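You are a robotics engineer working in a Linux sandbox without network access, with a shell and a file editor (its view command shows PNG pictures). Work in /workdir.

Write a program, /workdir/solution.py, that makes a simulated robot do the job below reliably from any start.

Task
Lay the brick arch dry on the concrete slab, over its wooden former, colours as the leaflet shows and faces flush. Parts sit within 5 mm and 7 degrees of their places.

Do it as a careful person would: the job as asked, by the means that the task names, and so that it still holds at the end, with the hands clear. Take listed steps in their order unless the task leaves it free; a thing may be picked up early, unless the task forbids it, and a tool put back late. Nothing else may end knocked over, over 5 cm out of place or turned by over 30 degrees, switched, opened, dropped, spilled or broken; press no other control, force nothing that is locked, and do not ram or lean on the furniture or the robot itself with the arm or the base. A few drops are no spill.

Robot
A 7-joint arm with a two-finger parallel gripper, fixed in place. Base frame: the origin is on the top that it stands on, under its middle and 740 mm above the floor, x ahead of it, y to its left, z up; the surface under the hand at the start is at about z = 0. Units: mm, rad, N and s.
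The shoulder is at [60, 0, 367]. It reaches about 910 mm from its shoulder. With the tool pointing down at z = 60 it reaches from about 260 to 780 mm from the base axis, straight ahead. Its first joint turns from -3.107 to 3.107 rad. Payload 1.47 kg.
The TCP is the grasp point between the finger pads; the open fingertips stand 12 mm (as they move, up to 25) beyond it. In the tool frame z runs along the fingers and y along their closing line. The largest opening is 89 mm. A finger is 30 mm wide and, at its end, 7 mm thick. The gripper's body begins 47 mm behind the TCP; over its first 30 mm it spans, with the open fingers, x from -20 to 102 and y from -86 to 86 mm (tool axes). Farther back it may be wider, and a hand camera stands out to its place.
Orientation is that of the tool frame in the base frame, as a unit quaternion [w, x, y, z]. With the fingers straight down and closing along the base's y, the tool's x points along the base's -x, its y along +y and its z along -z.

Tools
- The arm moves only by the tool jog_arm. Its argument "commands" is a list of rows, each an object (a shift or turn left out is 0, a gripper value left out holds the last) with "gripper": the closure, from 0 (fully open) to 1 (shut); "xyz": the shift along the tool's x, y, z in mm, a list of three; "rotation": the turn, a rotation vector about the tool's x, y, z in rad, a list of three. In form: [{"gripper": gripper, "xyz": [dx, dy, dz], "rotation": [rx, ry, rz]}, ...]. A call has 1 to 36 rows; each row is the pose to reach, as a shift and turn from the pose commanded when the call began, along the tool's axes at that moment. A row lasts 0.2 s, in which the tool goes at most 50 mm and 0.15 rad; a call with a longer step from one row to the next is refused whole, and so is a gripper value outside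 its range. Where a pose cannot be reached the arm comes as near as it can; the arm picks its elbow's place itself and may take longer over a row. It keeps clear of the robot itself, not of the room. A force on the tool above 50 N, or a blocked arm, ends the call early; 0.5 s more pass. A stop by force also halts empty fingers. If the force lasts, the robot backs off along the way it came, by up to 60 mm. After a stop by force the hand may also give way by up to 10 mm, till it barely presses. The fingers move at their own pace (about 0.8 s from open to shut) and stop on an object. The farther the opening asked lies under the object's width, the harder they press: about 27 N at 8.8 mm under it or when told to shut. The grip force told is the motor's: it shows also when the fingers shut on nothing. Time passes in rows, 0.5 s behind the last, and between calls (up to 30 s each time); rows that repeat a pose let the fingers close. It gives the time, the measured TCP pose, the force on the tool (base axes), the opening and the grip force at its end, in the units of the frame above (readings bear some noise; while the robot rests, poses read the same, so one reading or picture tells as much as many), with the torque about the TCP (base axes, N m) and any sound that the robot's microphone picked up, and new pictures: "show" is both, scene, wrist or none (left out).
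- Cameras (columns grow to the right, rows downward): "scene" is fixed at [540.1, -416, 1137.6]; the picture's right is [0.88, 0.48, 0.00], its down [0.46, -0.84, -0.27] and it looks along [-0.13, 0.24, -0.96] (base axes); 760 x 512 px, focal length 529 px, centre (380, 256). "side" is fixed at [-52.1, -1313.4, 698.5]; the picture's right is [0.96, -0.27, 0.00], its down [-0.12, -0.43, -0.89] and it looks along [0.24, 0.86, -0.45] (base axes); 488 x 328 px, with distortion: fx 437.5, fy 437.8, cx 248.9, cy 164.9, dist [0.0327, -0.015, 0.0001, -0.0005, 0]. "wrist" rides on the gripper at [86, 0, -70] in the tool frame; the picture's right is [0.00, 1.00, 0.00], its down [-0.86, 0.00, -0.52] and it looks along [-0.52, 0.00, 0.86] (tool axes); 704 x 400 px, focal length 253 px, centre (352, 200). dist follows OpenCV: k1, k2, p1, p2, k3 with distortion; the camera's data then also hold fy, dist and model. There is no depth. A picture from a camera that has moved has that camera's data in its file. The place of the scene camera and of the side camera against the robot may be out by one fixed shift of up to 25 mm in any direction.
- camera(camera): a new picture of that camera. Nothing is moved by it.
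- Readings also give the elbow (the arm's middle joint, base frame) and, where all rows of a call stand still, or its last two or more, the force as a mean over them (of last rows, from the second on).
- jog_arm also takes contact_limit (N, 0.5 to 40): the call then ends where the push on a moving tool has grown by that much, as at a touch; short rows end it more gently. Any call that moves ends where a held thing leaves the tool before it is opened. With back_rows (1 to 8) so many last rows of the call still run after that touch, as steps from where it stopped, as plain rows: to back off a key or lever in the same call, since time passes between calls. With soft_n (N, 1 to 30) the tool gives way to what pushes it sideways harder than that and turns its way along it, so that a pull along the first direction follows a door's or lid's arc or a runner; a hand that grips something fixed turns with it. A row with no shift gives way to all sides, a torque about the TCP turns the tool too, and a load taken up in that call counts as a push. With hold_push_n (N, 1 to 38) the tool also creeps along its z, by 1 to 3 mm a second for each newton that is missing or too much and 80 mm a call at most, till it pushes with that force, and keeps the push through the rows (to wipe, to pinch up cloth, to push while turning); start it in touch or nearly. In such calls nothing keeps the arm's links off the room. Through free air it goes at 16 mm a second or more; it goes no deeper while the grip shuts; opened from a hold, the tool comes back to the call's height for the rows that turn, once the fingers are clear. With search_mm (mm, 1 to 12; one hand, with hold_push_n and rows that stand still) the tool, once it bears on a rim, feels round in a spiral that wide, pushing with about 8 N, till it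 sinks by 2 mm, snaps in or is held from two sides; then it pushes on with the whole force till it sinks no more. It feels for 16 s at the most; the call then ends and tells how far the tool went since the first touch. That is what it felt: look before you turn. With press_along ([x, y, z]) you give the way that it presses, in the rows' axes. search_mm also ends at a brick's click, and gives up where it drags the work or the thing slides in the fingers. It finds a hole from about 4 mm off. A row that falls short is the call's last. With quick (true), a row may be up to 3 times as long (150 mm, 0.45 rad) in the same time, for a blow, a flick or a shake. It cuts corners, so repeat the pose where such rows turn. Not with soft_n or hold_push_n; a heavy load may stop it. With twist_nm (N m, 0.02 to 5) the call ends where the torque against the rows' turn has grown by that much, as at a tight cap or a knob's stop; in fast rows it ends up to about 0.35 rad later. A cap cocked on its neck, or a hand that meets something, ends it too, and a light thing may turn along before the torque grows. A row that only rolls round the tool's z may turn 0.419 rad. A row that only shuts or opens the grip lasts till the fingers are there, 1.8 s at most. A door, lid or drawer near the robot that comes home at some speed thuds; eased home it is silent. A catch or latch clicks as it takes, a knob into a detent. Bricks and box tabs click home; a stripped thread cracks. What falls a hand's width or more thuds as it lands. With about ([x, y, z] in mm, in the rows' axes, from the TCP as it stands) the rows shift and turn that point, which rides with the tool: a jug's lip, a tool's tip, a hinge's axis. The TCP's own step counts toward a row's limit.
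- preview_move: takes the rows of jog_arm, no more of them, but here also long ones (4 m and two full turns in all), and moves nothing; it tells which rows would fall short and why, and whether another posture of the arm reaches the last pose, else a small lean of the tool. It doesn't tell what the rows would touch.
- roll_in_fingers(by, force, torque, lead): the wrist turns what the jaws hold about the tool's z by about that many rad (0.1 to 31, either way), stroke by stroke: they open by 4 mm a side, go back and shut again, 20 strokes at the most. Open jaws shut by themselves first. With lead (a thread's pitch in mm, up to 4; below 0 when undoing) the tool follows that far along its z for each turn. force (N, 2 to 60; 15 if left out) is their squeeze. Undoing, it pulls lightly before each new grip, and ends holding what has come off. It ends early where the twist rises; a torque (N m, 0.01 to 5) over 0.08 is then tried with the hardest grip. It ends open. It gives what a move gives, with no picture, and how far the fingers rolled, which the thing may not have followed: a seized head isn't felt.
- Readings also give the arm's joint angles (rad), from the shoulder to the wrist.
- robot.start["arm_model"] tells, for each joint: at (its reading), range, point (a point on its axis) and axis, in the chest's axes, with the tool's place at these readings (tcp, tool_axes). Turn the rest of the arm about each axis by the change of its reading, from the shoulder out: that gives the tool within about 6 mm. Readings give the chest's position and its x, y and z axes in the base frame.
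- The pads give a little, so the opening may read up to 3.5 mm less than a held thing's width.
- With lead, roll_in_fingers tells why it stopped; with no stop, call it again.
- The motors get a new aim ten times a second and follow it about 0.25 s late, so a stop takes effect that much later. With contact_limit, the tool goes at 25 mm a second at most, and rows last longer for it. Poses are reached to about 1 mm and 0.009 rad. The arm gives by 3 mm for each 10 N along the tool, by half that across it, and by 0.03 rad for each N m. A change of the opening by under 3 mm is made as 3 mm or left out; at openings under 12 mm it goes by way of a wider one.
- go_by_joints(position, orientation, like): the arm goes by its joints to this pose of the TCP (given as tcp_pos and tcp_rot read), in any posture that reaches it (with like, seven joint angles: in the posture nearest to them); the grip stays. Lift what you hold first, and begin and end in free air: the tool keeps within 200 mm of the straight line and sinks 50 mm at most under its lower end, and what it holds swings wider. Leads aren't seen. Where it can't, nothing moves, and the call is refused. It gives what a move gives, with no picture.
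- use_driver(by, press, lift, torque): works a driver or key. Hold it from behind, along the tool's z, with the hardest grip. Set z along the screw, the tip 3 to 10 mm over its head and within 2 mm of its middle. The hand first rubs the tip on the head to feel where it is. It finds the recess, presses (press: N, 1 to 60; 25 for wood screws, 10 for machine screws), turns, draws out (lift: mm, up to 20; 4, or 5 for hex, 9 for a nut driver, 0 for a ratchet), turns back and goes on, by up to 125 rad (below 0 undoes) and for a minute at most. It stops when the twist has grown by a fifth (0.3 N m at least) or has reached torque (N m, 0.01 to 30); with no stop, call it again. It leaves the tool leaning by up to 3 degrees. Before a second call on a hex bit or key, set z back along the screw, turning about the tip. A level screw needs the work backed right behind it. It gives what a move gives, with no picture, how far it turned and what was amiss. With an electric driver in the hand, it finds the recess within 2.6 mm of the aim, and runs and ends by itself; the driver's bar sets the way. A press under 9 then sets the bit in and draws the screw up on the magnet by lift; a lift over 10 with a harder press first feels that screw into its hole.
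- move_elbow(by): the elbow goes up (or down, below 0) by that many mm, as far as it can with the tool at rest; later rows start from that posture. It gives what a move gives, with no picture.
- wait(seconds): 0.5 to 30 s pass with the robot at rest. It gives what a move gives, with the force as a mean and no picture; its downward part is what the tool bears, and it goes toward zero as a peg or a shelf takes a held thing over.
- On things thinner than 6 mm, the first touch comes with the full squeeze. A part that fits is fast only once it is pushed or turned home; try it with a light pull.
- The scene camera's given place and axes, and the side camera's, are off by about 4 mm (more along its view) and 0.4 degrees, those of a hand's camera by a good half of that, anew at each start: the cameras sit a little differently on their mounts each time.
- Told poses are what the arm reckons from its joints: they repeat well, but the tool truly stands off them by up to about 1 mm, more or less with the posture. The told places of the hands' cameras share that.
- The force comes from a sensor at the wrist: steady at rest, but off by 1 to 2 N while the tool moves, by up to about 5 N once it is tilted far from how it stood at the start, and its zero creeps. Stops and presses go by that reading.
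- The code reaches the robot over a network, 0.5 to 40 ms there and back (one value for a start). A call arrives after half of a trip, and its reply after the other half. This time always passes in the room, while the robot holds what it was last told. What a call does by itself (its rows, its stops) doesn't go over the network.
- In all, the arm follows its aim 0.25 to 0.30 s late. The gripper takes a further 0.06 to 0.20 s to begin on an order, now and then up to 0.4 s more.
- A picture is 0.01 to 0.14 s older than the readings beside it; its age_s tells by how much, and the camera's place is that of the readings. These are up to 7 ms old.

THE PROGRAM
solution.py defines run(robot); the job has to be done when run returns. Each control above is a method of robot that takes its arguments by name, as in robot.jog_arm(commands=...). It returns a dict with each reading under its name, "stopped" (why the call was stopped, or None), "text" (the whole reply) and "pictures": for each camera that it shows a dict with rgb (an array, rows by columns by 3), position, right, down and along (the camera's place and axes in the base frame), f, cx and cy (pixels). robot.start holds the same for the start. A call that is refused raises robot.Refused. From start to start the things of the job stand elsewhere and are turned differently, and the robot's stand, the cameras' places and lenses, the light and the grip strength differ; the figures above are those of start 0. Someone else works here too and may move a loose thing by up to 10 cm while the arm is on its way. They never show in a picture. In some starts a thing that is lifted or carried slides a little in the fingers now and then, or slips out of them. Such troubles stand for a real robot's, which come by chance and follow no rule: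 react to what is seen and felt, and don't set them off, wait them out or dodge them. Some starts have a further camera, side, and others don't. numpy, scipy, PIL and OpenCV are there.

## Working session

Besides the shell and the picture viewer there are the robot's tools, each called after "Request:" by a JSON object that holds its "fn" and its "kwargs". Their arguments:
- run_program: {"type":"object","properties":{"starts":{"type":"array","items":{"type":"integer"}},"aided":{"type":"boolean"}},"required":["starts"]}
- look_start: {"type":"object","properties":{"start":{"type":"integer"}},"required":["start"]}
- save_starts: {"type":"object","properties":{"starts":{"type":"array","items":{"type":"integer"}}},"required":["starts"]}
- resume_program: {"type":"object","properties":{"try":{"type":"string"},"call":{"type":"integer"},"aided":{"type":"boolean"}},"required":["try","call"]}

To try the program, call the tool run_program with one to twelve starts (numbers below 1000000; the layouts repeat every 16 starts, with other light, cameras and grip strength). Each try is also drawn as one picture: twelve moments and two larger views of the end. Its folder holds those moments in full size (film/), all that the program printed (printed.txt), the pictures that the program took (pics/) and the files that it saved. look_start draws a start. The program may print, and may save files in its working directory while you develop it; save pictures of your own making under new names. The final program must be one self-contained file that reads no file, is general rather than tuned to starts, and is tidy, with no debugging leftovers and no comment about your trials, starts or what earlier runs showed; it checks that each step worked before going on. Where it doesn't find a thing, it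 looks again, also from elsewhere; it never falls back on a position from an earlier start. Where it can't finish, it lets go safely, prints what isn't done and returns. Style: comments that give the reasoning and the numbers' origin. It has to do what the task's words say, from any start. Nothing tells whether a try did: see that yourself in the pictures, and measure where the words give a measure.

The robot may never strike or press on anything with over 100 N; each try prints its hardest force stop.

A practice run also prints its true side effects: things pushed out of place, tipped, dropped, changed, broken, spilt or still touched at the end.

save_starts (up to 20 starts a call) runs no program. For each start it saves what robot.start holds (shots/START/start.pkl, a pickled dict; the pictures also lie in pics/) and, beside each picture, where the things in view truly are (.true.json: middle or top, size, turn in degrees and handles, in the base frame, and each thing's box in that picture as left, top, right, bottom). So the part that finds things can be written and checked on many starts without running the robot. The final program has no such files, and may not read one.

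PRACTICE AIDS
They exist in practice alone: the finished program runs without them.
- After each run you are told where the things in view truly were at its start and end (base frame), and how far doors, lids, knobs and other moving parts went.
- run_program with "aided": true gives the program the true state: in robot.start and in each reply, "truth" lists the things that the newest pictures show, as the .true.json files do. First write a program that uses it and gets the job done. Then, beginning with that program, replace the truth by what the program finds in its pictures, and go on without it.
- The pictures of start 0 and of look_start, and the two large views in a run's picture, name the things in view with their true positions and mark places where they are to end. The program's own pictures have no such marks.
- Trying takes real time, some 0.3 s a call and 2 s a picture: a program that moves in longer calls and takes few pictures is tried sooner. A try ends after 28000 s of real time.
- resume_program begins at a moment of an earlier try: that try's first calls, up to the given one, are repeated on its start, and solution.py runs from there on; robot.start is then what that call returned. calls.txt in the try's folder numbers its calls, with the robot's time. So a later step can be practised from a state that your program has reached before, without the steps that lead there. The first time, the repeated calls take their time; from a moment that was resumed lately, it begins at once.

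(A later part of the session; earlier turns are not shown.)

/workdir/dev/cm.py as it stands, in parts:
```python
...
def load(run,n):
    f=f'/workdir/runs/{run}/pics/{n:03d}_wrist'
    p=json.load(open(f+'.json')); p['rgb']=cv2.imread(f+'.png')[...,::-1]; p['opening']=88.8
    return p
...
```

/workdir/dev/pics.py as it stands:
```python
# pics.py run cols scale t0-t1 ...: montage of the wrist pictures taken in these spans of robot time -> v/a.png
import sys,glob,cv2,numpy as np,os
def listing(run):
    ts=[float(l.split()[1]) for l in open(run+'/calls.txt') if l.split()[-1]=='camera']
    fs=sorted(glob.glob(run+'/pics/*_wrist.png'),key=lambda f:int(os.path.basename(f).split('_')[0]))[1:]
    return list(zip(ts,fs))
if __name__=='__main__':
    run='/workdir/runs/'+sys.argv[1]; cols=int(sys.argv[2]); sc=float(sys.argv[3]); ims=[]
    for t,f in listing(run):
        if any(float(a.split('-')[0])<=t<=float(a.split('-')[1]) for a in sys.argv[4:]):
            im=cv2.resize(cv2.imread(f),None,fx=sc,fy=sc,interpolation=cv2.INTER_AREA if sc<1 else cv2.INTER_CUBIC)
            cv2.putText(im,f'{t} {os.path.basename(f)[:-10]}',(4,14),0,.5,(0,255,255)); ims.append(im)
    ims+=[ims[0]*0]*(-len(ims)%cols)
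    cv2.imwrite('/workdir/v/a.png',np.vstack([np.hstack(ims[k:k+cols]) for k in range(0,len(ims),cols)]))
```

Request:
{"fn": "run_program", "kwargs": {"starts": [1429,1440,1441,1442,1443,1444,1445,1446,1447,1448,1449,1450]}}

```text
start 1429: the program ran to its end; ended at 943 s after 668 calls; force stops 0; side effects: none; picture: runs/036_start1429/film.png
truly, at the start (base frame, mm): wooden former middle [67.0, -205.0, 87.0], turned 38.0 degrees; red straight brick middle [703.0, -6.0, 15.0], turned 172.0 degrees; red straight brick middle [370.0, -282.0, 15.0], turned 53.0 degrees; beige straight brick middle [509.0, -174.0, 15.0], turned -111.0 degrees; beige straight brick middle [593.0, -97.0, 15.0], turned 159.0 degrees; red straight brick middle [278.0, -383.0, 15.0], turned 179.0 degrees; red straight brick middle [351.0, 104.0, 15.0], turned 83.0 degrees; beige wedge brick middle [195.0, -249.0, 20.0], turned 37.0 degrees; beige wedge brick middle [521.0, 124.0, 20.0], turned 15.0 degrees; red wedge brick middle [77.0, -346.0, 20.0], turned 80.0 degrees; red wedge brick middle [608.0, 243.0, 20.0], turned 72.0 degrees; beige wedge brick middle [196.0, -465.0, 33.0], turned 109.0 degrees; beige wedge brick middle [802.0, 172.0, 33.0], turned 89.0 degrees; red wedge brick middle [762.0, 320.0, 33.0], turned 113.0 degrees; red wedge brick middle [682.0, 106.0, 33.0], turned -48.0 degrees; grey keystone middle [566.0, 18.0, 42.0], turned 151.0 degrees
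truly, at the end (base frame, mm): wooden former middle [364.0, -68.0, 109.0], turned -135.0 degrees; red straight brick middle [450.0, 18.0, 97.0], turned -135.0 degrees; red straight brick middle [277.0, -155.0, 37.0], turned 45.0 degrees; beige straight brick middle [278.0, -153.0, 67.0], turned -135.0 degrees; beige straight brick middle [451.0, 19.0, 67.0], turned -135.0 degrees; red straight brick middle [279.0, -153.0, 97.0], turned 45.0 degrees; red straight brick middle [451.0, 19.0, 37.0], turned 45.0 degrees; beige wedge brick middle [449.0, 16.0, 132.0], turned -135.0 degrees; beige wedge brick middle [419.0, -14.0, 201.0], turned 45.0 degrees; red wedge brick middle [291.0, -140.0, 170.0], turned 45.0 degrees; red wedge brick middle [438.0, 4.0, 170.0], turned 45.0 degrees; beige wedge brick middle [280.0, -152.0, 132.0], turned 45.0 degrees; beige wedge brick middle [310.0, -123.0, 201.0], turned 45.0 degrees; red wedge brick middle [335.0, -98.0, 222.0], turned 45.0 degrees; red wedge brick middle [394.0, -38.0, 222.0], turned -135.0 degrees; grey keystone middle [363.0, -69.0, 239.0], turned 45.0 degrees
The wooden former has touched something short of its seat.
A grasp has come to nothing.
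The red straight brick is no longer where it was on the table.
The red wedge brick is no longer where it was on the table.
The red wedge brick is no longer where it was on the table.
The arch is laid.

start 1440: the program ran to its end; ended at 698 s after 503 calls; force stops 0; side effects: none; picture: runs/036_start1440/film.png
truly, at the start (base frame, mm): wooden former middle [22.0, -223.0, 87.0], turned 28.0 degrees; red straight brick middle [421.0, -181.0, 15.0], turned 173.0 degrees; red straight brick middle [549.0, -134.0, 15.0], turned -86.0 degrees; beige straight brick middle [252.0, -405.0, 15.0], turned -64.0 degrees; beige straight brick middle [625.0, -41.0, 15.0], turned 117.0 degrees; red straight brick middle [145.0, -539.0, 15.0], turned 143.0 degrees; red straight brick middle [689.0, 100.0, 15.0], turned 25.0 degrees; beige wedge brick middle [286.0, -284.0, 20.0], turned 14.0 degrees; beige wedge brick middle [585.0, 115.0, 20.0], turned 42.0 degrees; red wedge brick middle [171.0, -319.0, 20.0], turned 50.0 degrees; red wedge brick middle [644.0, 210.0, 20.0], turned 34.0 degrees; beige wedge brick middle [-45.0, -370.0, 33.0], turned -78.0 degrees; beige wedge brick middle [586.0, 306.0, 33.0], turned 108.0 degrees; red wedge brick middle [339.0, 93.0, 33.0], turned 160.0 degrees; red wedge brick middle [408.0, 173.0, 33.0], turned -48.0 degrees; grey keystone middle [512.0, 153.0, 42.0], turned 148.0 degrees
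truly, at the end (base frame, mm): wooden former middle [364.0, -67.0, 109.0], turned -135.0 degrees; red straight brick middle [278.0, -153.0, 37.0], turned 45.0 degrees; red straight brick middle [450.0, 19.0, 37.0], turned -135.0 degrees; beige straight brick middle [278.0, -153.0, 67.0], turned -135.0 degrees; beige straight brick middle [450.0, 19.0, 67.0], turned -135.0 degrees; red straight brick middle [278.0, -153.0, 97.0], turned 45.0 degrees; red straight brick middle [450.0, 19.0, 97.0], turned 45.0 degrees; beige wedge brick middle [281.0, -150.0, 132.0], turned 45.0 degrees; beige wedge brick middle [446.0, 16.0, 132.0], turned 45.0 degrees; red wedge brick middle [291.0, -140.0, 171.0], turned 45.0 degrees; red wedge brick middle [436.0, 5.0, 171.0], turned 45.0 degrees; beige wedge brick middle [310.0, -121.0, 202.0], turned 45.0 degrees; beige wedge brick middle [418.0, -14.0, 202.0], turned -135.0 degrees; red wedge brick middle [335.0, -96.0, 222.0], turned 45.0 degrees; red wedge brick middle [393.0, -38.0, 222.0], turned 45.0 degrees; grey keystone middle [363.0, -68.0, 239.0], turned 45.0 degrees
The arch is laid.

start 1441: the program ran to its end; ended at 651 s after 485 calls; force stops 0; side effects: none; picture: runs/036_start1441/film.png
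truly, at the start (base frame, mm): wooden former middle [197.0, -271.0, 87.0], turned 84.0 degrees; red straight brick middle [510.0, 138.0, 15.0], turned -74.0 degrees; red straight brick middle [419.0, 160.0, 15.0], turned -62.0 degrees; beige straight brick middle [458.0, 23.0, 15.0], turned 64.0 degrees; beige straight brick middle [477.0, 393.0, 15.0], turned -82.0 degrees; red straight brick middle [462.0, -167.0, 15.0], turned -68.0 degrees; red straight brick middle [438.0, 256.0, 15.0], turned -33.0 degrees; beige wedge brick middle [315.0, -133.0, 20.0], turned 85.0 degrees; beige wedge brick middle [299.0, 403.0, 20.0], turned 73.0 degrees; red wedge brick middle [302.0, -262.0, 20.0], turned 106.0 degrees; red wedge brick middle [297.0, 510.0, 20.0], turned 57.0 degrees; beige wedge brick middle [476.0, -291.0, 33.0], turned -60.0 degrees; beige wedge brick middle [393.0, 477.0, 33.0], turned 148.0 degrees; red wedge brick middle [197.0, 511.0, 33.0], turned 25.0 degrees; red wedge brick middle [177.0, 424.0, 33.0], turned 84.0 degrees; grey keystone middle [170.0, 337.0, 42.0], turned 73.0 degrees
truly, at the end (base frame, mm): wooden former middle [305.0, 111.0, 109.0], turned -90.0 degrees; red straight brick middle [306.0, -12.0, 97.0], turned -90.0 degrees; red straight brick middle [305.0, 232.0, 37.0], turned 90.0 degrees; beige straight brick middle [305.0, -12.0, 67.0], turned -90.0 degrees; beige straight brick middle [305.0, 231.0, 67.0], turned -90.0 degrees; red straight brick middle [305.0, -12.0, 37.0], turned 90.0 degrees; red straight brick middle [305.0, 231.0, 97.0], turned 90.0 degrees; beige wedge brick middle [306.0, -7.0, 132.0], turned 90.0 degrees; beige wedge brick middle [306.0, 227.0, 132.0], turned 90.0 degrees; red wedge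 brick middle [305.0, 8.0, 170.0], turned 90.0 degrees; red wedge brick middle [305.0, 213.0, 171.0], turned 90.0 degrees; beige wedge brick middle [306.0, 34.0, 202.0], turned -90.0 degrees; beige wedge brick middle [305.0, 187.0, 202.0], turned 90.0 degrees; red wedge brick middle [306.0, 71.0, 223.0], turned 90.0 degrees; red wedge brick middle [306.0, 152.0, 222.0], turned 90.0 degrees; grey keystone middle [306.0, 112.0, 239.0], turned 90.0 degrees
The arch is laid.

start 1442: the program ran to its end; ended at 732 s after 544 calls; force stops 0; side effects: none; picture: runs/036_start1442/film.png
truly, at the start (base frame, mm): wooden former middle [75.0, -212.0, 87.0], turned -24.0 degrees; red straight brick middle [490.0, 121.0, 15.0], turned -125.0 degrees; red straight brick middle [487.0, 217.0, 15.0], turned -83.0 degrees; beige straight brick middle [491.0, 18.0, 15.0], turned 9.0 degrees; beige straight brick middle [449.0, 325.0, 15.0], turned 105.0 degrees; red straight brick middle [410.0, -100.0, 15.0], turned 153.0 degrees; red straight brick middle [423.0, 420.0, 15.0], turned 108.0 degrees; beige wedge brick middle [220.0, -115.0, 20.0], turned 79.0 degrees; beige wedge brick middle [272.0, 406.0, 20.0], turned 110.0 degrees; red wedge brick middle [320.0, -173.0, 20.0], turned 76.0 degrees; red wedge brick middle [269.0, 534.0, 20.0], turned 58.0 degrees; beige wedge brick middle [402.0, -215.0, 33.0], turned 90.0 degrees; beige wedge brick middle [392.0, 228.0, 33.0], turned -23.0 degrees; red wedge brick middle [177.0, 350.0, 33.0], turned -165.0 degrees; red wedge brick middle [268.0, 714.0, 33.0], turned -152.0 degrees; grey keystone middle [440.0, 601.0, 42.0], turned 54.0 degrees
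truly, at the end (base frame, mm): wooden former middle [305.0, 160.0, 109.0], turned 90.0 degrees; red straight brick middle [305.0, 39.0, 37.0], turned -90.0 degrees; red straight brick middle [304.0, 282.0, 37.0], turned 90.0 degrees; beige straight brick middle [305.0, 39.0, 67.0], turned 90.0 degrees; beige straight brick middle [305.0, 282.0, 67.0], turned 90.0 degrees; red straight brick middle [305.0, 38.0, 97.0], turned -90.0 degrees; red straight brick middle [305.0, 282.0, 97.0], turned 90.0 degrees; beige wedge brick middle [305.0, 83.0, 202.0], turned 90.0 degrees; beige wedge brick middle [305.0, 278.0, 132.0], turned 90.0 degrees; red wedge brick middle [304.0, 57.0, 171.0], turned 90.0 degrees; red wedge brick middle [305.0, 262.0, 170.0], turned 90.0 degrees; beige wedge brick middle [304.0, 43.0, 132.0], turned 90.0 degrees; beige wedge brick middle [305.0, 236.0, 201.0], turned -90.0 degrees; red wedge brick middle [304.0, 201.0, 222.0], turned -90.0 degrees; red wedge brick middle [305.0, 119.0, 223.0], turned 90.0 degrees; grey keystone middle [305.0, 159.0, 239.0], turned -90.0 degrees
The red straight brick has slipped out of the fingers.
The red straight brick is no longer where it was on the table.
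The red straight brick is no longer where it was on the table.
The arch is laid.

start 1443: the program ran to its end; ended at 733 s after 519 calls; force stops 0; side effects: none; picture: runs/036_start1443/film.png
truly, at the start (base frame, mm): wooden former middle [163.0, -195.0, 87.0], turned 40.0 degrees; red straight brick middle [445.0, -152.0, 15.0], turned -48.0 degrees; red straight brick middle [509.0, -49.0, 15.0], turned -141.0 degrees; beige straight brick middle [433.0, -270.0, 15.0], turned 156.0 degrees; beige straight brick middle [650.0, 54.0, 15.0], turned 151.0 degrees; red straight brick middle [298.0, -279.0, 15.0], turned -135.0 degrees; red straight brick middle [615.0, -103.0, 15.0], turned 47.0 degrees; beige wedge brick middle [258.0, -204.0, 20.0], turned 43.0 degrees; beige wedge brick middle [564.0, 215.0, 20.0], turned 78.0 degrees; red wedge brick middle [201.0, -329.0, 20.0], turned 30.0 degrees; red wedge brick middle [674.0, 260.0, 20.0], turned 37.0 degrees; beige wedge brick middle [280.0, -409.0, 33.0], turned -19.0 degrees; beige wedge brick middle [797.0, 203.0, 33.0], turned 48.0 degrees; red wedge brick middle [330.0, 119.0, 33.0], turned -55.0 degrees; red wedge brick middle [384.0, 195.0, 33.0], turned 142.0 degrees; grey keystone middle [793.0, 87.0, 42.0], turned -114.0 degrees
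truly, at the end (base frame, mm): wooden former middle [435.0, 3.0, 109.0], turned -135.0 degrees; red straight brick middle [349.0, -81.0, 37.0], turned -134.0 degrees; red straight brick middle [348.0, -84.0, 97.0], turned -135.0 degrees; beige straight brick middle [350.0, -83.0, 67.0], turned 45.0 degrees; beige straight brick middle [520.0, 90.0, 67.0], turned -135.0 degrees; red straight brick middle [520.0, 90.0, 97.0], turned -135.0 degrees; red straight brick middle [519.0, 88.0, 37.0], turned 45.0 degrees; beige wedge brick middle [352.0, -80.0, 132.0], turned 45.0 degrees; beige wedge brick middle [517.0, 87.0, 132.0], turned 45.0 degrees; red wedge brick middle [363.0, -70.0, 170.0], turned 45.0 degrees; red wedge brick middle [506.0, 76.0, 170.0], turned 45.0 degrees; beige wedge brick middle [381.0, -51.0, 202.0], turned -135.0 degrees; beige wedge brick middle [488.0, 57.0, 202.0], turned 45.0 degrees; red wedge brick middle [463.0, 32.0, 223.0], turned 45.0 degrees; red wedge brick middle [406.0, -26.0, 223.0], turned -135.0 degrees; grey keystone middle [435.0, 3.0, 239.0], turned -135.0 degrees
The arch is laid.

start 1444: the program ran to its end; ended at 889 s after 641 calls; force stops 0; side effects: none; picture: runs/036_start1444/film.png
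truly, at the start (base frame, mm): wooden former middle [211.0, -198.0, 50.0], turned 43.0 degrees; red straight brick middle [575.0, -74.0, 15.0], turned 51.0 degrees; red straight brick middle [430.0, -204.0, 15.0], turned 103.0 degrees; beige straight brick middle [312.0, 64.0, 15.0], turned 45.0 degrees; beige straight brick middle [697.0, -11.0, 15.0], turned 131.0 degrees; red straight brick middle [196.0, -366.0, 15.0], turned -148.0 degrees; red straight brick middle [758.0, 70.0, 15.0], turned -2.0 degrees; beige wedge brick middle [304.0, -231.0, 20.0], turned 57.0 degrees; beige wedge brick middle [587.0, 222.0, 20.0], turned 50.0 degrees; red wedge brick middle [143.0, -305.0, 20.0], turned 48.0 degrees; red wedge brick middle [688.0, 334.0, 20.0], turned 60.0 degrees; beige wedge brick middle [260.0, -446.0, 33.0], turned 172.0 degrees; beige wedge brick middle [695.0, 150.0, 33.0], turned 12.0 degrees; red wedge brick middle [529.0, 306.0, 33.0], turned -148.0 degrees; red wedge brick middle [318.0, 177.0, 33.0], turned 176.0 degrees; grey keystone middle [696.0, 468.0, 42.0], turned -47.0 degrees
truly, at the end (base frame, mm): wooden former middle [435.0, 4.0, 109.0], turned -135.0 degrees; red straight brick middle [520.0, 89.0, 97.0], turned -134.0 degrees; red straight brick middle [351.0, -81.0, 37.0], turned 45.0 degrees; beige straight brick middle [349.0, -82.0, 67.0], turned -135.0 degrees; beige straight brick middle [521.0, 90.0, 67.0], turned -135.0 degrees; red straight brick middle [349.0, -81.0, 97.0], turned -135.0 degrees; red straight brick middle [521.0, 89.0, 37.0], turned -135.0 degrees; beige wedge brick middle [352.0, -78.0, 132.0], turned 45.0 degrees; beige wedge brick middle [518.0, 86.0, 132.0], turned 45.0 degrees; red wedge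 brick middle [363.0, -69.0, 171.0], turned 45.0 degrees; red wedge brick middle [407.0, -26.0, 222.0], turned -135.0 degrees; beige wedge brick middle [381.0, -50.0, 202.0], turned -135.0 degrees; beige wedge brick middle [489.0, 58.0, 202.0], turned 45.0 degrees; red wedge brick middle [464.0, 32.0, 223.0], turned -135.0 degrees; red wedge brick middle [508.0, 77.0, 171.0], turned -135.0 degrees; grey keystone middle [435.0, 3.0, 239.0], turned -135.0 degrees
A grasp has come to nothing.
The red straight brick is no longer where it was on the table.
The red wedge brick has slipped out of the fingers.
The grey keystone has slipped out of the fingers.
The arch is laid.

start 1445: the program ran to its end; ended at 778 s after 540 calls; force stops 0; side effects: none; picture: runs/036_start1445/film.png
truly, at the start (base frame, mm): wooden former middle [67.0, -205.0, 87.0], turned 38.0 degrees; red straight brick middle [703.0, -6.0, 15.0], turned 172.0 degrees; red straight brick middle [370.0, -282.0, 15.0], turned 53.0 degrees; beige straight brick middle [509.0, -174.0, 15.0], turned -111.0 degrees; beige straight brick middle [593.0, -97.0, 15.0], turned 159.0 degrees; red straight brick middle [278.0, -384.0, 15.0], turned 179.0 degrees; red straight brick middle [351.0, 104.0, 15.0], turned 83.0 degrees; beige wedge brick middle [195.0, -249.0, 20.0], turned 37.0 degrees; beige wedge brick middle [522.0, 123.0, 20.0], turned 15.0 degrees; red wedge brick middle [77.0, -346.0, 20.0], turned 80.0 degrees; red wedge brick middle [608.0, 242.0, 20.0], turned 72.0 degrees; beige wedge brick middle [196.0, -465.0, 33.0], turned 109.0 degrees; beige wedge brick middle [802.0, 172.0, 33.0], turned 89.0 degrees; red wedge brick middle [763.0, 320.0, 33.0],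 turned 113.0 degrees; red wedge brick middle [682.0, 106.0, 33.0], turned -48.0 degrees; grey keystone middle [566.0, 18.0, 42.0], turned 151.0 degrees
truly, at the end (base frame, mm): wooden former middle [365.0, -67.0, 109.0], turned -135.0 degrees; red straight brick middle [450.0, 19.0, 97.0], turned -135.0 degrees; red straight brick middle [279.0, -153.0, 37.0], turned 45.0 degrees; beige straight brick middle [278.0, -154.0, 67.0], turned -135.0 degrees; beige straight brick middle [451.0, 18.0, 67.0], turned -134.0 degrees; red straight brick middle [278.0, -154.0, 97.0], turned 45.0 degrees; red straight brick middle [450.0, 19.0, 37.0], turned 45.0 degrees; beige wedge brick middle [282.0, -151.0, 132.0], turned 45.0 degrees; beige wedge brick middle [448.0, 16.0, 132.0], turned 45.0 degrees; red wedge brick middle [292.0, -140.0, 170.0], turned 45.0 degrees; red wedge brick middle [437.0, 6.0, 170.0], turned 45.0 degrees; beige wedge brick middle [311.0, -122.0, 201.0], turned -135.0 degrees; beige wedge brick middle [420.0, -13.0, 202.0], turned -135.0 degrees; red wedge brick middle [395.0, -38.0, 222.0], turned 45.0 degrees; red wedge brick middle [335.0, -97.0, 222.0], turned 45.0 degrees; grey keystone middle [366.0, -68.0, 239.0], turned -135.0 degrees
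The beige wedge brick is no longer where it was on the table.
The red wedge brick is no longer where it was on the table.
The arch is laid.

start 1446: the program ran to its end; ended at 655 s after 480 calls; force stops 0; side effects: none; picture: runs/036_start1446/film.png
truly, at the start (base frame, mm): wooden former middle [151.0, -215.0, 87.0], turned 73.0 degrees; red straight brick middle [450.0, 85.0, 15.0], turned -147.0 degrees; red straight brick middle [416.0, 173.0, 15.0], turned -12.0 degrees; beige straight brick middle [421.0, -10.0, 15.0], turned -169.0 degrees; beige straight brick middle [487.0, 276.0, 15.0], turned 98.0 degrees; red straight brick middle [424.0, -169.0, 15.0], turned 104.0 degrees; red straight brick middle [327.0, 589.0, 15.0], turned -74.0 degrees; beige wedge brick middle [285.0, -134.0, 20.0], turned 84.0 degrees; beige wedge brick middle [300.0, 378.0, 20.0], turned 53.0 degrees; red wedge brick middle [316.0, -242.0, 20.0], turned 71.0 degrees; red wedge brick middle [299.0, 487.0, 20.0], turned 97.0 degrees; beige wedge brick middle [463.0, -291.0, 33.0], turned 132.0 degrees; beige wedge brick middle [449.0, 382.0, 33.0], turned -76.0 degrees; red wedge brick middle [458.0, 523.0, 33.0], turned 5.0 degrees; red wedge brick middle [211.0, 484.0, 33.0], turned -69.0 degrees; grey keystone middle [172.0, 632.0, 42.0], turned -32.0 degrees
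truly, at the end (base frame, mm): wooden former middle [305.0, 111.0, 109.0], turned 90.0 degrees; red straight brick middle [305.0, -11.0, 37.0], turned 90.0 degrees; red straight brick middle [306.0, 232.0, 37.0], turned 90.0 degrees; beige straight brick middle [305.0, -11.0, 67.0], turned -90.0 degrees; beige straight brick middle [306.0, 232.0, 67.0], turned -90.0 degrees; red straight brick middle [306.0, -12.0, 97.0], turned -90.0 degrees; red straight brick middle [306.0, 232.0, 97.0], turned 90.0 degrees; beige wedge brick middle [306.0, -7.0, 132.0], turned 90.0 degrees; beige wedge brick middle [306.0, 227.0, 132.0], turned 90.0 degrees; red wedge brick middle [306.0, 7.0, 171.0], turned 90.0 degrees; red wedge brick middle [305.0, 69.0, 222.0], turned -90.0 degrees; beige wedge brick middle [306.0, 34.0, 201.0], turned 90.0 degrees; beige wedge brick middle [306.0, 187.0, 202.0], turned 90.0 degrees; red wedge brick middle [306.0, 152.0, 223.0], turned -90.0 degrees; red wedge brick middle [305.0, 213.0, 171.0], turned 90.0 degrees; grey keystone middle [305.0, 109.0, 239.0], turned 90.0 degrees
The arch is laid.

start 1447: the program ran to its end; ended at 917 s after 650 calls; force stops 0; side effects: none; picture: runs/036_start1447/film.png
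truly, at the start (base frame, mm): wooden former middle [194.0, -248.0, 87.0], turned -73.0 degrees; red straight brick middle [204.0, 213.0, 15.0], turned -166.0 degrees; red straight brick middle [103.0, 252.0, 15.0], turned -167.0 degrees; beige straight brick middle [436.0, 147.0, 15.0], turned -103.0 degrees; beige straight brick middle [423.0, 616.0, 15.0], turned 26.0 degrees; red straight brick middle [477.0, -47.0, 15.0], turned 173.0 degrees; red straight brick middle [205.0, 458.0, 15.0], turned -69.0 degrees; beige wedge brick middle [257.0, -60.0, 20.0], turned 106.0 degrees; beige wedge brick middle [435.0, 388.0, 20.0], turned 69.0 degrees; red wedge brick middle [416.0, -200.0, 20.0], turned 94.0 degrees; red wedge brick middle [331.0, 578.0, 20.0], turned 91.0 degrees; beige wedge brick middle [384.0, -76.0, 33.0], turned 106.0 degrees; beige wedge brick middle [354.0, 411.0, 33.0], turned -98.0 degrees; red wedge brick middle [404.0, 490.0, 33.0], turned 86.0 degrees; red wedge brick middle [494.0, 498.0, 33.0], turned -111.0 degrees; grey keystone middle [396.0, 713.0, 42.0], turned 2.0 degrees
truly, at the end (base frame, mm): wooden former middle [305.0, 210.0, 109.0], turned 90.0 degrees; red straight brick middle [306.0, 332.0, 97.0], turned 90.0 degrees; red straight brick middle [305.0, 89.0, 97.0], turned 90.0 degrees; beige straight brick middle [306.0, 89.0, 67.0], turned 90.0 degrees; beige straight brick middle [306.0, 332.0, 67.0], turned -90.0 degrees; red straight brick middle [305.0, 90.0, 37.0], turned 90.0 degrees; red straight brick middle [305.0, 332.0, 37.0], turned -90.0 degrees; beige wedge brick middle [306.0, 328.0, 132.0], turned -90.0 degrees; beige wedge brick middle [305.0, 133.0, 202.0], turned -90.0 degrees; red wedge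 brick middle [305.0, 107.0, 171.0], turned 90.0 degrees; red wedge brick middle [305.0, 312.0, 170.0], turned 90.0 degrees; beige wedge brick middle [305.0, 93.0, 132.0], turned -90.0 degrees; beige wedge brick middle [305.0, 286.0, 202.0], turned 90.0 degrees; red wedge brick middle [306.0, 251.0, 222.0], turned -90.0 degrees; red wedge brick middle [306.0, 169.0, 223.0], turned 90.0 degrees; grey keystone middle [305.0, 209.0, 239.0], turned -90.0 degrees
The red straight brick has slipped out of the fingers.
The grey keystone is no longer where it was on the table.
The beige straight brick has slipped out of the fingers.
The red wedge brick has slipped out of the fingers.
The arch is laid.

start 1448: the program ran to its end; ended at 756 s after 537 calls; force stops 0; side effects: none; picture: runs/036_start1448/film.png
truly, at the start (base frame, mm): wooden former middle [216.0, -206.0, 87.0], turned -92.0 degrees; red straight brick middle [471.0, 183.0, 15.0], turned 99.0 degrees; red straight brick middle [453.0, 332.0, 15.0], turned 78.0 degrees; beige straight brick middle [420.0, 34.0, 15.0], turned 173.0 degrees; beige straight brick middle [506.0, 685.0, 15.0], turned 96.0 degrees; red straight brick middle [452.0, -105.0, 15.0], turned 129.0 degrees; red straight brick middle [210.0, 472.0, 15.0], turned 21.0 degrees; beige wedge brick middle [206.0, 33.0, 20.0], turned 84.0 degrees; beige wedge brick middle [349.0, 489.0, 20.0], turned 54.0 degrees; red wedge brick middle [322.0, -122.0, 20.0], turned 102.0 degrees; red wedge brick middle [373.0, 608.0, 20.0], turned 92.0 degrees; beige wedge brick middle [392.0, 114.0, 33.0], turned 21.0 degrees; beige wedge brick middle [454.0, 502.0, 33.0], turned -123.0 degrees; red wedge brick middle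 [154.0, 265.0, 33.0], turned 78.0 degrees; red wedge brick middle [412.0, 726.0, 33.0], turned -172.0 degrees; grey keystone middle [213.0, 615.0, 42.0], turned 98.0 degrees
truly, at the end (base frame, mm): wooden former middle [305.0, 210.0, 109.0], turned -90.0 degrees; red straight brick middle [305.0, 89.0, 37.0], turned -90.0 degrees; red straight brick middle [305.0, 332.0, 37.0], turned -90.0 degrees; beige straight brick middle [305.0, 88.0, 67.0], turned 90.0 degrees; beige straight brick middle [306.0, 331.0, 67.0], turned -90.0 degrees; red straight brick middle [305.0, 89.0, 97.0], turned -90.0 degrees; red straight brick middle [304.0, 332.0, 97.0], turned 90.0 degrees; beige wedge brick middle [305.0, 93.0, 132.0], turned 90.0 degrees; beige wedge brick middle [305.0, 328.0, 132.0], turned 90.0 degrees; red wedge brick middle [306.0, 107.0, 170.0], turned 90.0 degrees; red wedge brick middle [305.0, 312.0, 170.0], turned 90.0 degrees; beige wedge brick middle [306.0, 133.0, 202.0], turned 90.0 degrees; beige wedge brick middle [305.0, 286.0, 202.0], turned -90.0 degrees; red wedge brick middle [305.0, 251.0, 222.0], turned -90.0 degrees; red wedge brick middle [305.0, 169.0, 223.0], turned -90.0 degrees; grey keystone middle [305.0, 211.0, 239.0], turned 90.0 degrees
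The arch is laid.

start 1449: the program ran to its end; ended at 686 s after 505 calls; force stops 0; side effects: none; picture: runs/036_start1449/film.png
truly, at the start (base frame, mm): wooden former middle [110.0, -314.0, 87.0], turned 90.0 degrees; red straight brick middle [437.0, 66.0, 15.0], turned -85.0 degrees; red straight brick middle [441.0, 183.0, 15.0], turned -20.0 degrees; beige straight brick middle [442.0, -33.0, 15.0], turned -21.0 degrees; beige straight brick middle [382.0, 435.0, 15.0], turned 54.0 degrees; red straight brick middle [425.0, -164.0, 15.0], turned 128.0 degrees; red straight brick middle [475.0, 426.0, 15.0], turned 3.0 degrees; beige wedge brick middle [340.0, -138.0, 20.0], turned 89.0 degrees; beige wedge brick middle [392.0, 319.0, 20.0], turned 60.0 degrees; red wedge brick middle [210.0, -308.0, 20.0], turned 94.0 degrees; red wedge brick middle [368.0, 541.0, 20.0], turned 97.0 degrees; beige wedge brick middle [517.0, -163.0, 33.0], turned -77.0 degrees; beige wedge brick middle [449.0, 628.0, 33.0], turned -73.0 degrees; red wedge brick middle [229.0, 553.0, 33.0], turned -130.0 degrees; red wedge brick middle [189.0, 353.0, 33.0], turned -36.0 degrees; grey keystone middle [246.0, 458.0, 42.0], turned 151.0 degrees
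truly, at the end (base frame, mm): wooden former middle [304.0, 110.0, 109.0], turned 90.0 degrees; red straight brick middle [304.0, -11.0, 37.0], turned 90.0 degrees; red straight brick middle [305.0, 233.0, 37.0], turned 90.0 degrees; beige straight brick middle [305.0, -12.0, 67.0], turned -90.0 degrees; beige straight brick middle [305.0, 231.0, 67.0], turned 90.0 degrees; red straight brick middle [305.0, -11.0, 97.0], turned 90.0 degrees; red straight brick middle [305.0, 232.0, 97.0], turned -90.0 degrees; beige wedge brick middle [305.0, -7.0, 132.0], turned 90.0 degrees; beige wedge brick middle [305.0, 228.0, 132.0], turned 90.0 degrees; red wedge brick middle [305.0, 7.0, 170.0], turned 90.0 degrees; red wedge brick middle [305.0, 213.0, 170.0], turned 90.0 degrees; beige wedge brick middle [306.0, 34.0, 202.0], turned 90.0 degrees; beige wedge brick middle [305.0, 187.0, 202.0], turned -90.0 degrees; red wedge brick middle [306.0, 69.0, 222.0], turned -90.0 degrees; red wedge brick middle [305.0, 152.0, 222.0], turned 90.0 degrees; grey keystone middle [306.0, 112.0, 239.0], turned -90.0 degrees
The red wedge brick has slipped out of the fingers.
The arch is laid.

start 1450: the program ran to its end; ended at 484 s after 341 calls; force stops 0; side effects: none; picture: runs/036_start1450/film.png
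truly, at the start (base frame, mm): wooden former middle [84.0, -223.0, 87.0], turned 38.0 degrees; red straight brick middle [395.0, -181.0, 15.0], turned 108.0 degrees; red straight brick middle [357.0, 86.0, 15.0], turned 131.0 degrees; beige straight brick middle [541.0, -124.0, 15.0], turned 127.0 degrees; beige straight brick middle [350.0, -328.0, 15.0], turned 174.0 degrees; red straight brick middle [199.0, -397.0, 15.0], turned 168.0 degrees; red straight brick middle [668.0, -35.0, 15.0], turned -16.0 degrees; beige wedge brick middle [218.0, -279.0, 20.0], turned 32.0 degrees; beige wedge brick middle [489.0, 197.0, 20.0], turned 61.0 degrees; red wedge brick middle [113.0, -351.0, 20.0], turned 65.0 degrees; red wedge brick middle [722.0, 147.0, 20.0], turned 30.0 degrees; beige wedge brick middle [156.0, -505.0, 33.0], turned 162.0 degrees; beige wedge brick middle [794.0, 95.0, 33.0], turned -171.0 degrees; red wedge brick middle [554.0, 99.0, 33.0], turned -158.0 degrees; red wedge brick middle [567.0, 288.0, 33.0], turned 68.0 degrees; grey keystone middle [711.0, 256.0, 42.0], turned -53.0 degrees
truly, at the end (base frame, mm): wooden former middle [-11.0, -762.0, 22.0], turned 168.0 degrees; red straight brick middle [395.0, -181.0, 15.0], turned 108.0 degrees; red straight brick middle [357.0, 86.0, 15.0], turned 131.0 degrees; beige straight brick middle [541.0, -124.0, 15.0], turned 127.0 degrees; beige straight brick middle [350.0, -328.0, 15.0], turned 174.0 degrees; red straight brick middle [199.0, -397.0, 15.0], turned 168.0 degrees; red straight brick middle [668.0, -35.0, 15.0], turned -16.0 degrees; beige wedge brick middle [218.0, -279.0, 20.0], turned 32.0 degrees; beige wedge brick middle [489.0, 197.0, 20.0], turned 61.0 degrees;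 red wedge brick middle [113.0, -351.0, 20.0], turned 65.0 degrees; red wedge brick middle [722.0, 147.0, 20.0], turned 30.0 degrees; beige wedge brick middle [156.0, -505.0, 33.0], turned 162.0 degrees; beige wedge brick middle [794.0, 95.0, 33.0], turned -171.0 degrees; red wedge brick middle [554.0, 99.0, 33.0], turned -158.0 degrees; red wedge brick middle [567.0, 288.0, 33.0], turned 68.0 degrees; grey keystone middle [711.0, 256.0, 42.0], turned -53.0 degrees
The wooden former has touched something short of its seat.
The wooden former has touched something short of its seat.
The wooden former has slipped out of the fingers.
Stopped: a wooden former is nowhere to be seen.
Not laid: wooden former, red straight brick, red straight brick, beige straight brick, beige straight brick, red straight brick, red straight brick, beige wedge brick, beige wedge brick, red wedge brick, red wedge brick, beige wedge brick, beige wedge brick, red wedge brick, red wedge brick, grey keystone
```

```bash
cd /workdir; cmp solution.py v/final_036.py && echo "solution.py is final_036"; python3 - <<'E'
import sys,json; sys.path.insert(0,'dev')
from pics import listing
for r,a,b in (('036_start1450',80,300),('036_start1429',80,240)):
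    print(r)
    for t,f in listing('/workdir/runs/'+r):
        if a<t<b:
            d=json.load(open(f[:-4]+'.json')); print(' ',t,d['position'],d['along'])
E
sed -n 60,125p runs/036_start1450/calls.txt | awk '{printf "%s:%s:%s  ",$1,$2,$4} END{print ""}'
```

```text
solution.py is final_036
036_start1450
  111.2 [8.8, -280.4, 312.1] [0.4114, 0.313, -0.856]
  121.7 [141.3, -178.1, 308.8] [-0.4105, -0.3167, -0.8552]
  138.4 [472.2, -30.3, 329.1] [-0.37, -0.3679, -0.8531]
  145.2 [423.4, -18.4, 316.2] [-0.3698, -0.3675, -0.8533]
  165.0 [-117.2, -439.9, 356.4] [-0.1431, 0.4614, -0.8755]
  176.9 [-120.2, -437.8, 334.4] [-0.1391, 0.4631, -0.8753]
  185.9 [507.1, 14.5, 405.7] [-0.4503, -0.2606, -0.854]
  187.5 [634.3, -118.6, 378.0] [-0.7349, 0.1329, -0.6651]
  190.7 [350.0, -55.1, 441.5] [0.0449, -0.0404, -0.9982]
  193.7 [559.6, -263.2, 377.7] [-0.5314, 0.5262, -0.6639]
  195.0 [414.2, -339.4, 377.5] [-0.1373, 0.7342, -0.6649]
  198.7 [281.8, -211.9, 405.5] [0.2551, 0.4523, -0.8545]
  210.7 [-163.0, -296.6, 302.6] [0.1515, -0.4928, -0.8569]
  229.8 [331.9, -135.8, 324.1] [0.3558, 0.3681, -0.8589]
  233.6 [354.1, -149.7, 327.7] [0.4032, 0.4075, -0.8194]
  237.5 [294.5, -135.0, 277.3] [0.4102, 0.4041, -0.8176]
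  241.5 [297.5, -133.0, 270.2] [0.4102, 0.4043, -0.8174]
  244.3 [292.5, -137.3, 270.1] [0.4106, 0.4039, -0.8175]
  249.1 [293.8, -138.0, 256.3] [0.4011, 0.4057, -0.8213]
  251.5 [293.8, -138.5, 256.7] [0.4008, 0.4078, -0.8204]
  254.3 [293.5, -137.9, 256.4] [0.4046, 0.4049, -0.8199]
  259.6 [293.9, -137.4, 346.9] [0.4048, 0.4044, -0.8201]
  272.8 [-166.5, -285.1, 330.1] [0.1745, -0.5515, -0.8157]
  286.7 [507.6, 14.0, 405.0] [-0.4506, -0.2559, -0.8553]
  288.3 [634.7, -119.1, 378.4] [-0.7318, 0.1387, -0.6672]
  291.4 [350.5, -55.5, 441.3] [0.0427, -0.0424, -0.9982]
  294.5 [559.0, -262.9, 377.1] [-0.5329, 0.5255, -0.6632]
  296.4 [415.1, -339.4, 377.6] [-0.1378, 0.7339, -0.6652]
036_start1429
  104.7 [112.6, -172.0, 318.9] [-0.2869, -0.2223, -0.9318]
  121.1 [472.9, -30.3, 339.2] [-0.2559, -0.26, -0.931]
  126.1 [416.6, -17.6, 288.9] [-0.2594, -0.2582, -0.9306]
  130.8 [469.0, -37.1, 343.2] [-0.2335, -0.2243, -0.9461]
  134.8 [410.7, -23.0, 293.2] [-0.2329, -0.2245, -0.9463]
  138.7 [411.3, -20.7, 285.6] [-0.2233, -0.2274, -0.9479]
  141.6 [407.5, -26.0, 285.8] [-0.2266, -0.2174, -0.9494]
  147.9 [408.8, -25.5, 270.4] [-0.2321, -0.2221, -0.947]
  151.9 [409.8, -24.5, 269.9] [-0.2338, -0.2242, -0.9461]
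  156.3 [410.3, -25.3, 269.2] [-0.2355, -0.2258, -0.9453]
  161.8 [410.1, -24.8, 359.0] [-0.2362, -0.2264, -0.945]
  181.8 [-142.2, -438.5, 350.0] [-0.0773, 0.3071, -0.9486]
  193.3 [-147.7, -421.6, 323.3] [-0.0752, 0.3095, -0.948]
  202.6 [509.7, 13.4, 401.9] [-0.4544, -0.2552, -0.8535]
  204.3 [637.4, -119.1, 373.5] [-0.7359, 0.1376, -0.663]
  205.4 [559.8, -264.0, 374.5] [-0.5275, 0.5286, -0.6651]
  206.6 [415.3, -339.6, 374.6] [-0.1332, 0.7314, -0.6689]
  210.1 [283.6, -212.2, 401.6] [0.2532, 0.4489, -0.857]
  220.3 [-177.5, -296.6, 301.3] [0.127, -0.5019, -0.8556]
60:111.2:jog_arm  61:111.2:camera  62:114.3:jog_arm  63:121.7:jog_arm  64:121.7:preview_move  65:121.7:camera  66:122.7:jog_arm  67:126.1:jog_arm  68:127.2:jog_arm  69:129.2:jog_arm  70:130.9:jog_arm  71:133.2:go_by_joints  72:135.1:go_by_joints  73:136.3:go_by_joints  74:137.3:go_by_joints  75:138.4:go_by_joints  76:138.4:preview_move  77:138.4:camera  78:142.3:jog_arm  79:145.2:jog_arm  80:145.2:camera  81:148.5:jog_arm  82:149.8:go_by_joints  83:151.0:go_by_joints  84:152.0:go_by_joints  85:154.0:go_by_joints  86:161.2:jog_arm  87:162.1:go_by_joints  88:163.2:go_by_joints  89:165.0:go_by_joints  90:165.0:preview_move  91:165.0:camera  92:169.6:jog_arm  93:171.3:jog_arm  94:173.6:jog_arm  95:174.8:jog_arm  96:176.9:jog_arm  97:176.9:camera  98:178.2:jog_arm  99:180.4:go_by_joints  100:181.9:go_by_joints  101:184.2:go_by_joints  102:185.9:jog_arm  103:185.9:camera  104:187.5:go_by_joints  105:187.5:camera  106:189.1:go_by_joints  107:190.6:go_by_joints  108:190.7:camera  109:192.2:go_by_joints  110:193.7:go_by_joints  111:193.7:camera  112:195.0:go_by_joints  113:195.0:camera  114:196.9:go_by_joints  115:198.7:jog_arm  116:198.7:camera  117:202.4:jog_arm  118:204.2:jog_arm  119:206.6:go_by_joints  120:208.9:go_by_joints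  121:208.9:preview_move  122:210.7:jog_arm  123:210.7:camera  124:211.7:jog_arm  125:215.0:jog_arm  
```

View /workdir/runs/036_start1450/film.png

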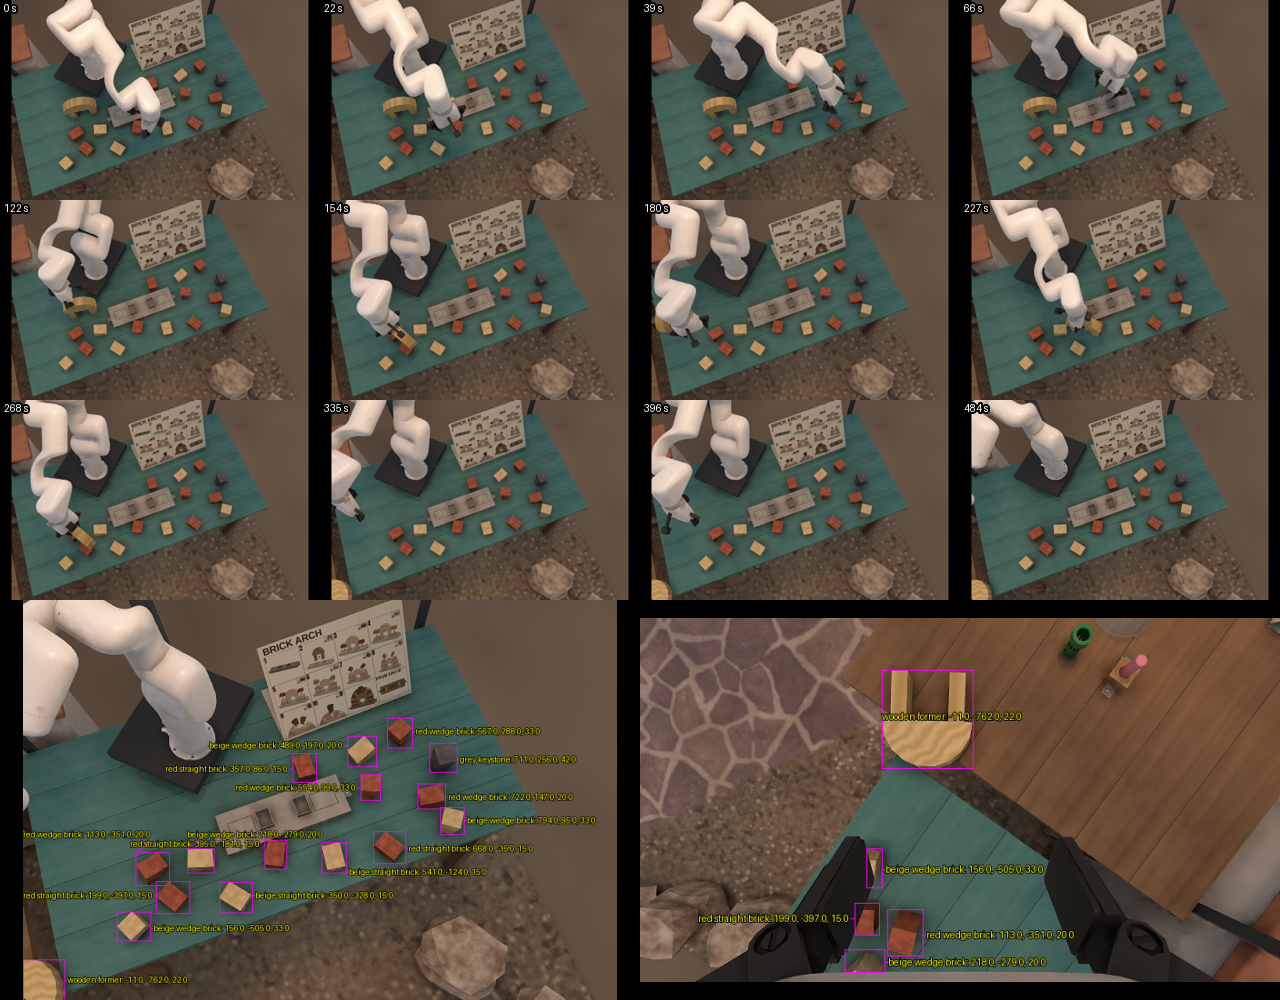

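```bash
cd /workdir; cmp solution.py v/final_036.py && echo same; wc -l solution.py; ls; ls tries 2>/dev/null | tail -15; cat dev/pics.py
```

```text
same
2277 solution.py
__pycache__
build.sh
dev
pics
runs
shots
solution.py
src
start0
truth.py
v
# pics.py run cols scale t0-t1 ...: montage of the wrist pictures taken in these spans of robot time -> v/a.png
import sys,glob,cv2,numpy as np,os
def listing(run):
    ts=[float(l.split()[1]) for l in open(run+'/calls.txt') if l.split()[-1]=='camera']
    fs=sorted(glob.glob(run+'/pics/*_wrist.png'),key=lambda f:int(os.path.basename(f).split('_')[0]))[1:]
    return list(zip(ts,fs))
if __name__=='__main__':
    run='/workdir/runs/'+sys.argv[1]; cols=int(sys.argv[2]); sc=float(sys.argv[3]); ims=[]
    for t,f in listing(run):
        if any(float(a.split('-')[0])<=t<=float(a.split('-')[1]) for a in sys.argv[4:]):
            im=cv2.resize(cv2.imread(f),None,fx=sc,fy=sc,interpolation=cv2.INTER_AREA if sc<1 else cv2.INTER_CUBIC)
            cv2.putText(im,f'{t} {os.path.basename(f)[:-10]}',(4,14),0,.5,(0,255,255)); ims.append(im)
    ims+=[ims[0]*0]*(-len(ims)%cols)
    cv2.imwrite('/workdir/v/a.png',np.vstack([np.hstack(ims[k:k+cols]) for k in range(0,len(ims),cols)]))
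```

```bash
cd /workdir; cat runs/036_start1450/printed.txt | head -80; python3 dev/pics.py 036_start1450 3 0.8 100-146; grep -n "" runs/036_start1450/calls.txt | awk '$2>=95 && $2<=160' | cut -c1-160 | head -80
```

```text
The wooden former has touched something short of its seat.
The wooden former has touched something short of its seat.
The wooden former has slipped out of the fingers.
Stopped: a wooden former is nowhere to be seen.
Not laid: wooden former, red straight brick, red straight brick, beige straight brick, beige straight brick, red straight brick, red straight brick, beige wedge brick, beige wedge brick, red wedge brick, red wedge brick, beige wedge brick, beige wedge brick, red wedge brick, red wedge brick, grey keystone
55:55 99.5 s jog_arm
56:56 100.9 s jog_arm
57:57 102.9 s go_by_joints
58:58 109.3 s jog_arm
59:59 109.3 s preview_move
60:60 111.2 s jog_arm
61:61 111.2 s camera
62:62 114.3 s jog_arm
63:63 121.7 s jog_arm
64:64 121.7 s preview_move
65:65 121.7 s camera
66:66 122.7 s jog_arm
67:67 126.1 s jog_arm
68:68 127.2 s jog_arm
69:69 129.2 s jog_arm
70:70 130.9 s jog_arm
71:71 133.2 s go_by_joints
72:72 135.1 s go_by_joints
73:73 136.3 s go_by_joints
74:74 137.3 s go_by_joints
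75:75 138.4 s go_by_joints
76:76 138.4 s preview_move
77:77 138.4 s camera
78:78 142.3 s jog_arm
79:79 145.2 s jog_arm
80:80 145.2 s camera
81:81 148.5 s jog_arm
82:82 149.8 s go_by_joints
83:83 151.0 s go_by_joints
84:84 152.0 s go_by_joints
85:85 154.0 s go_by_joints
```

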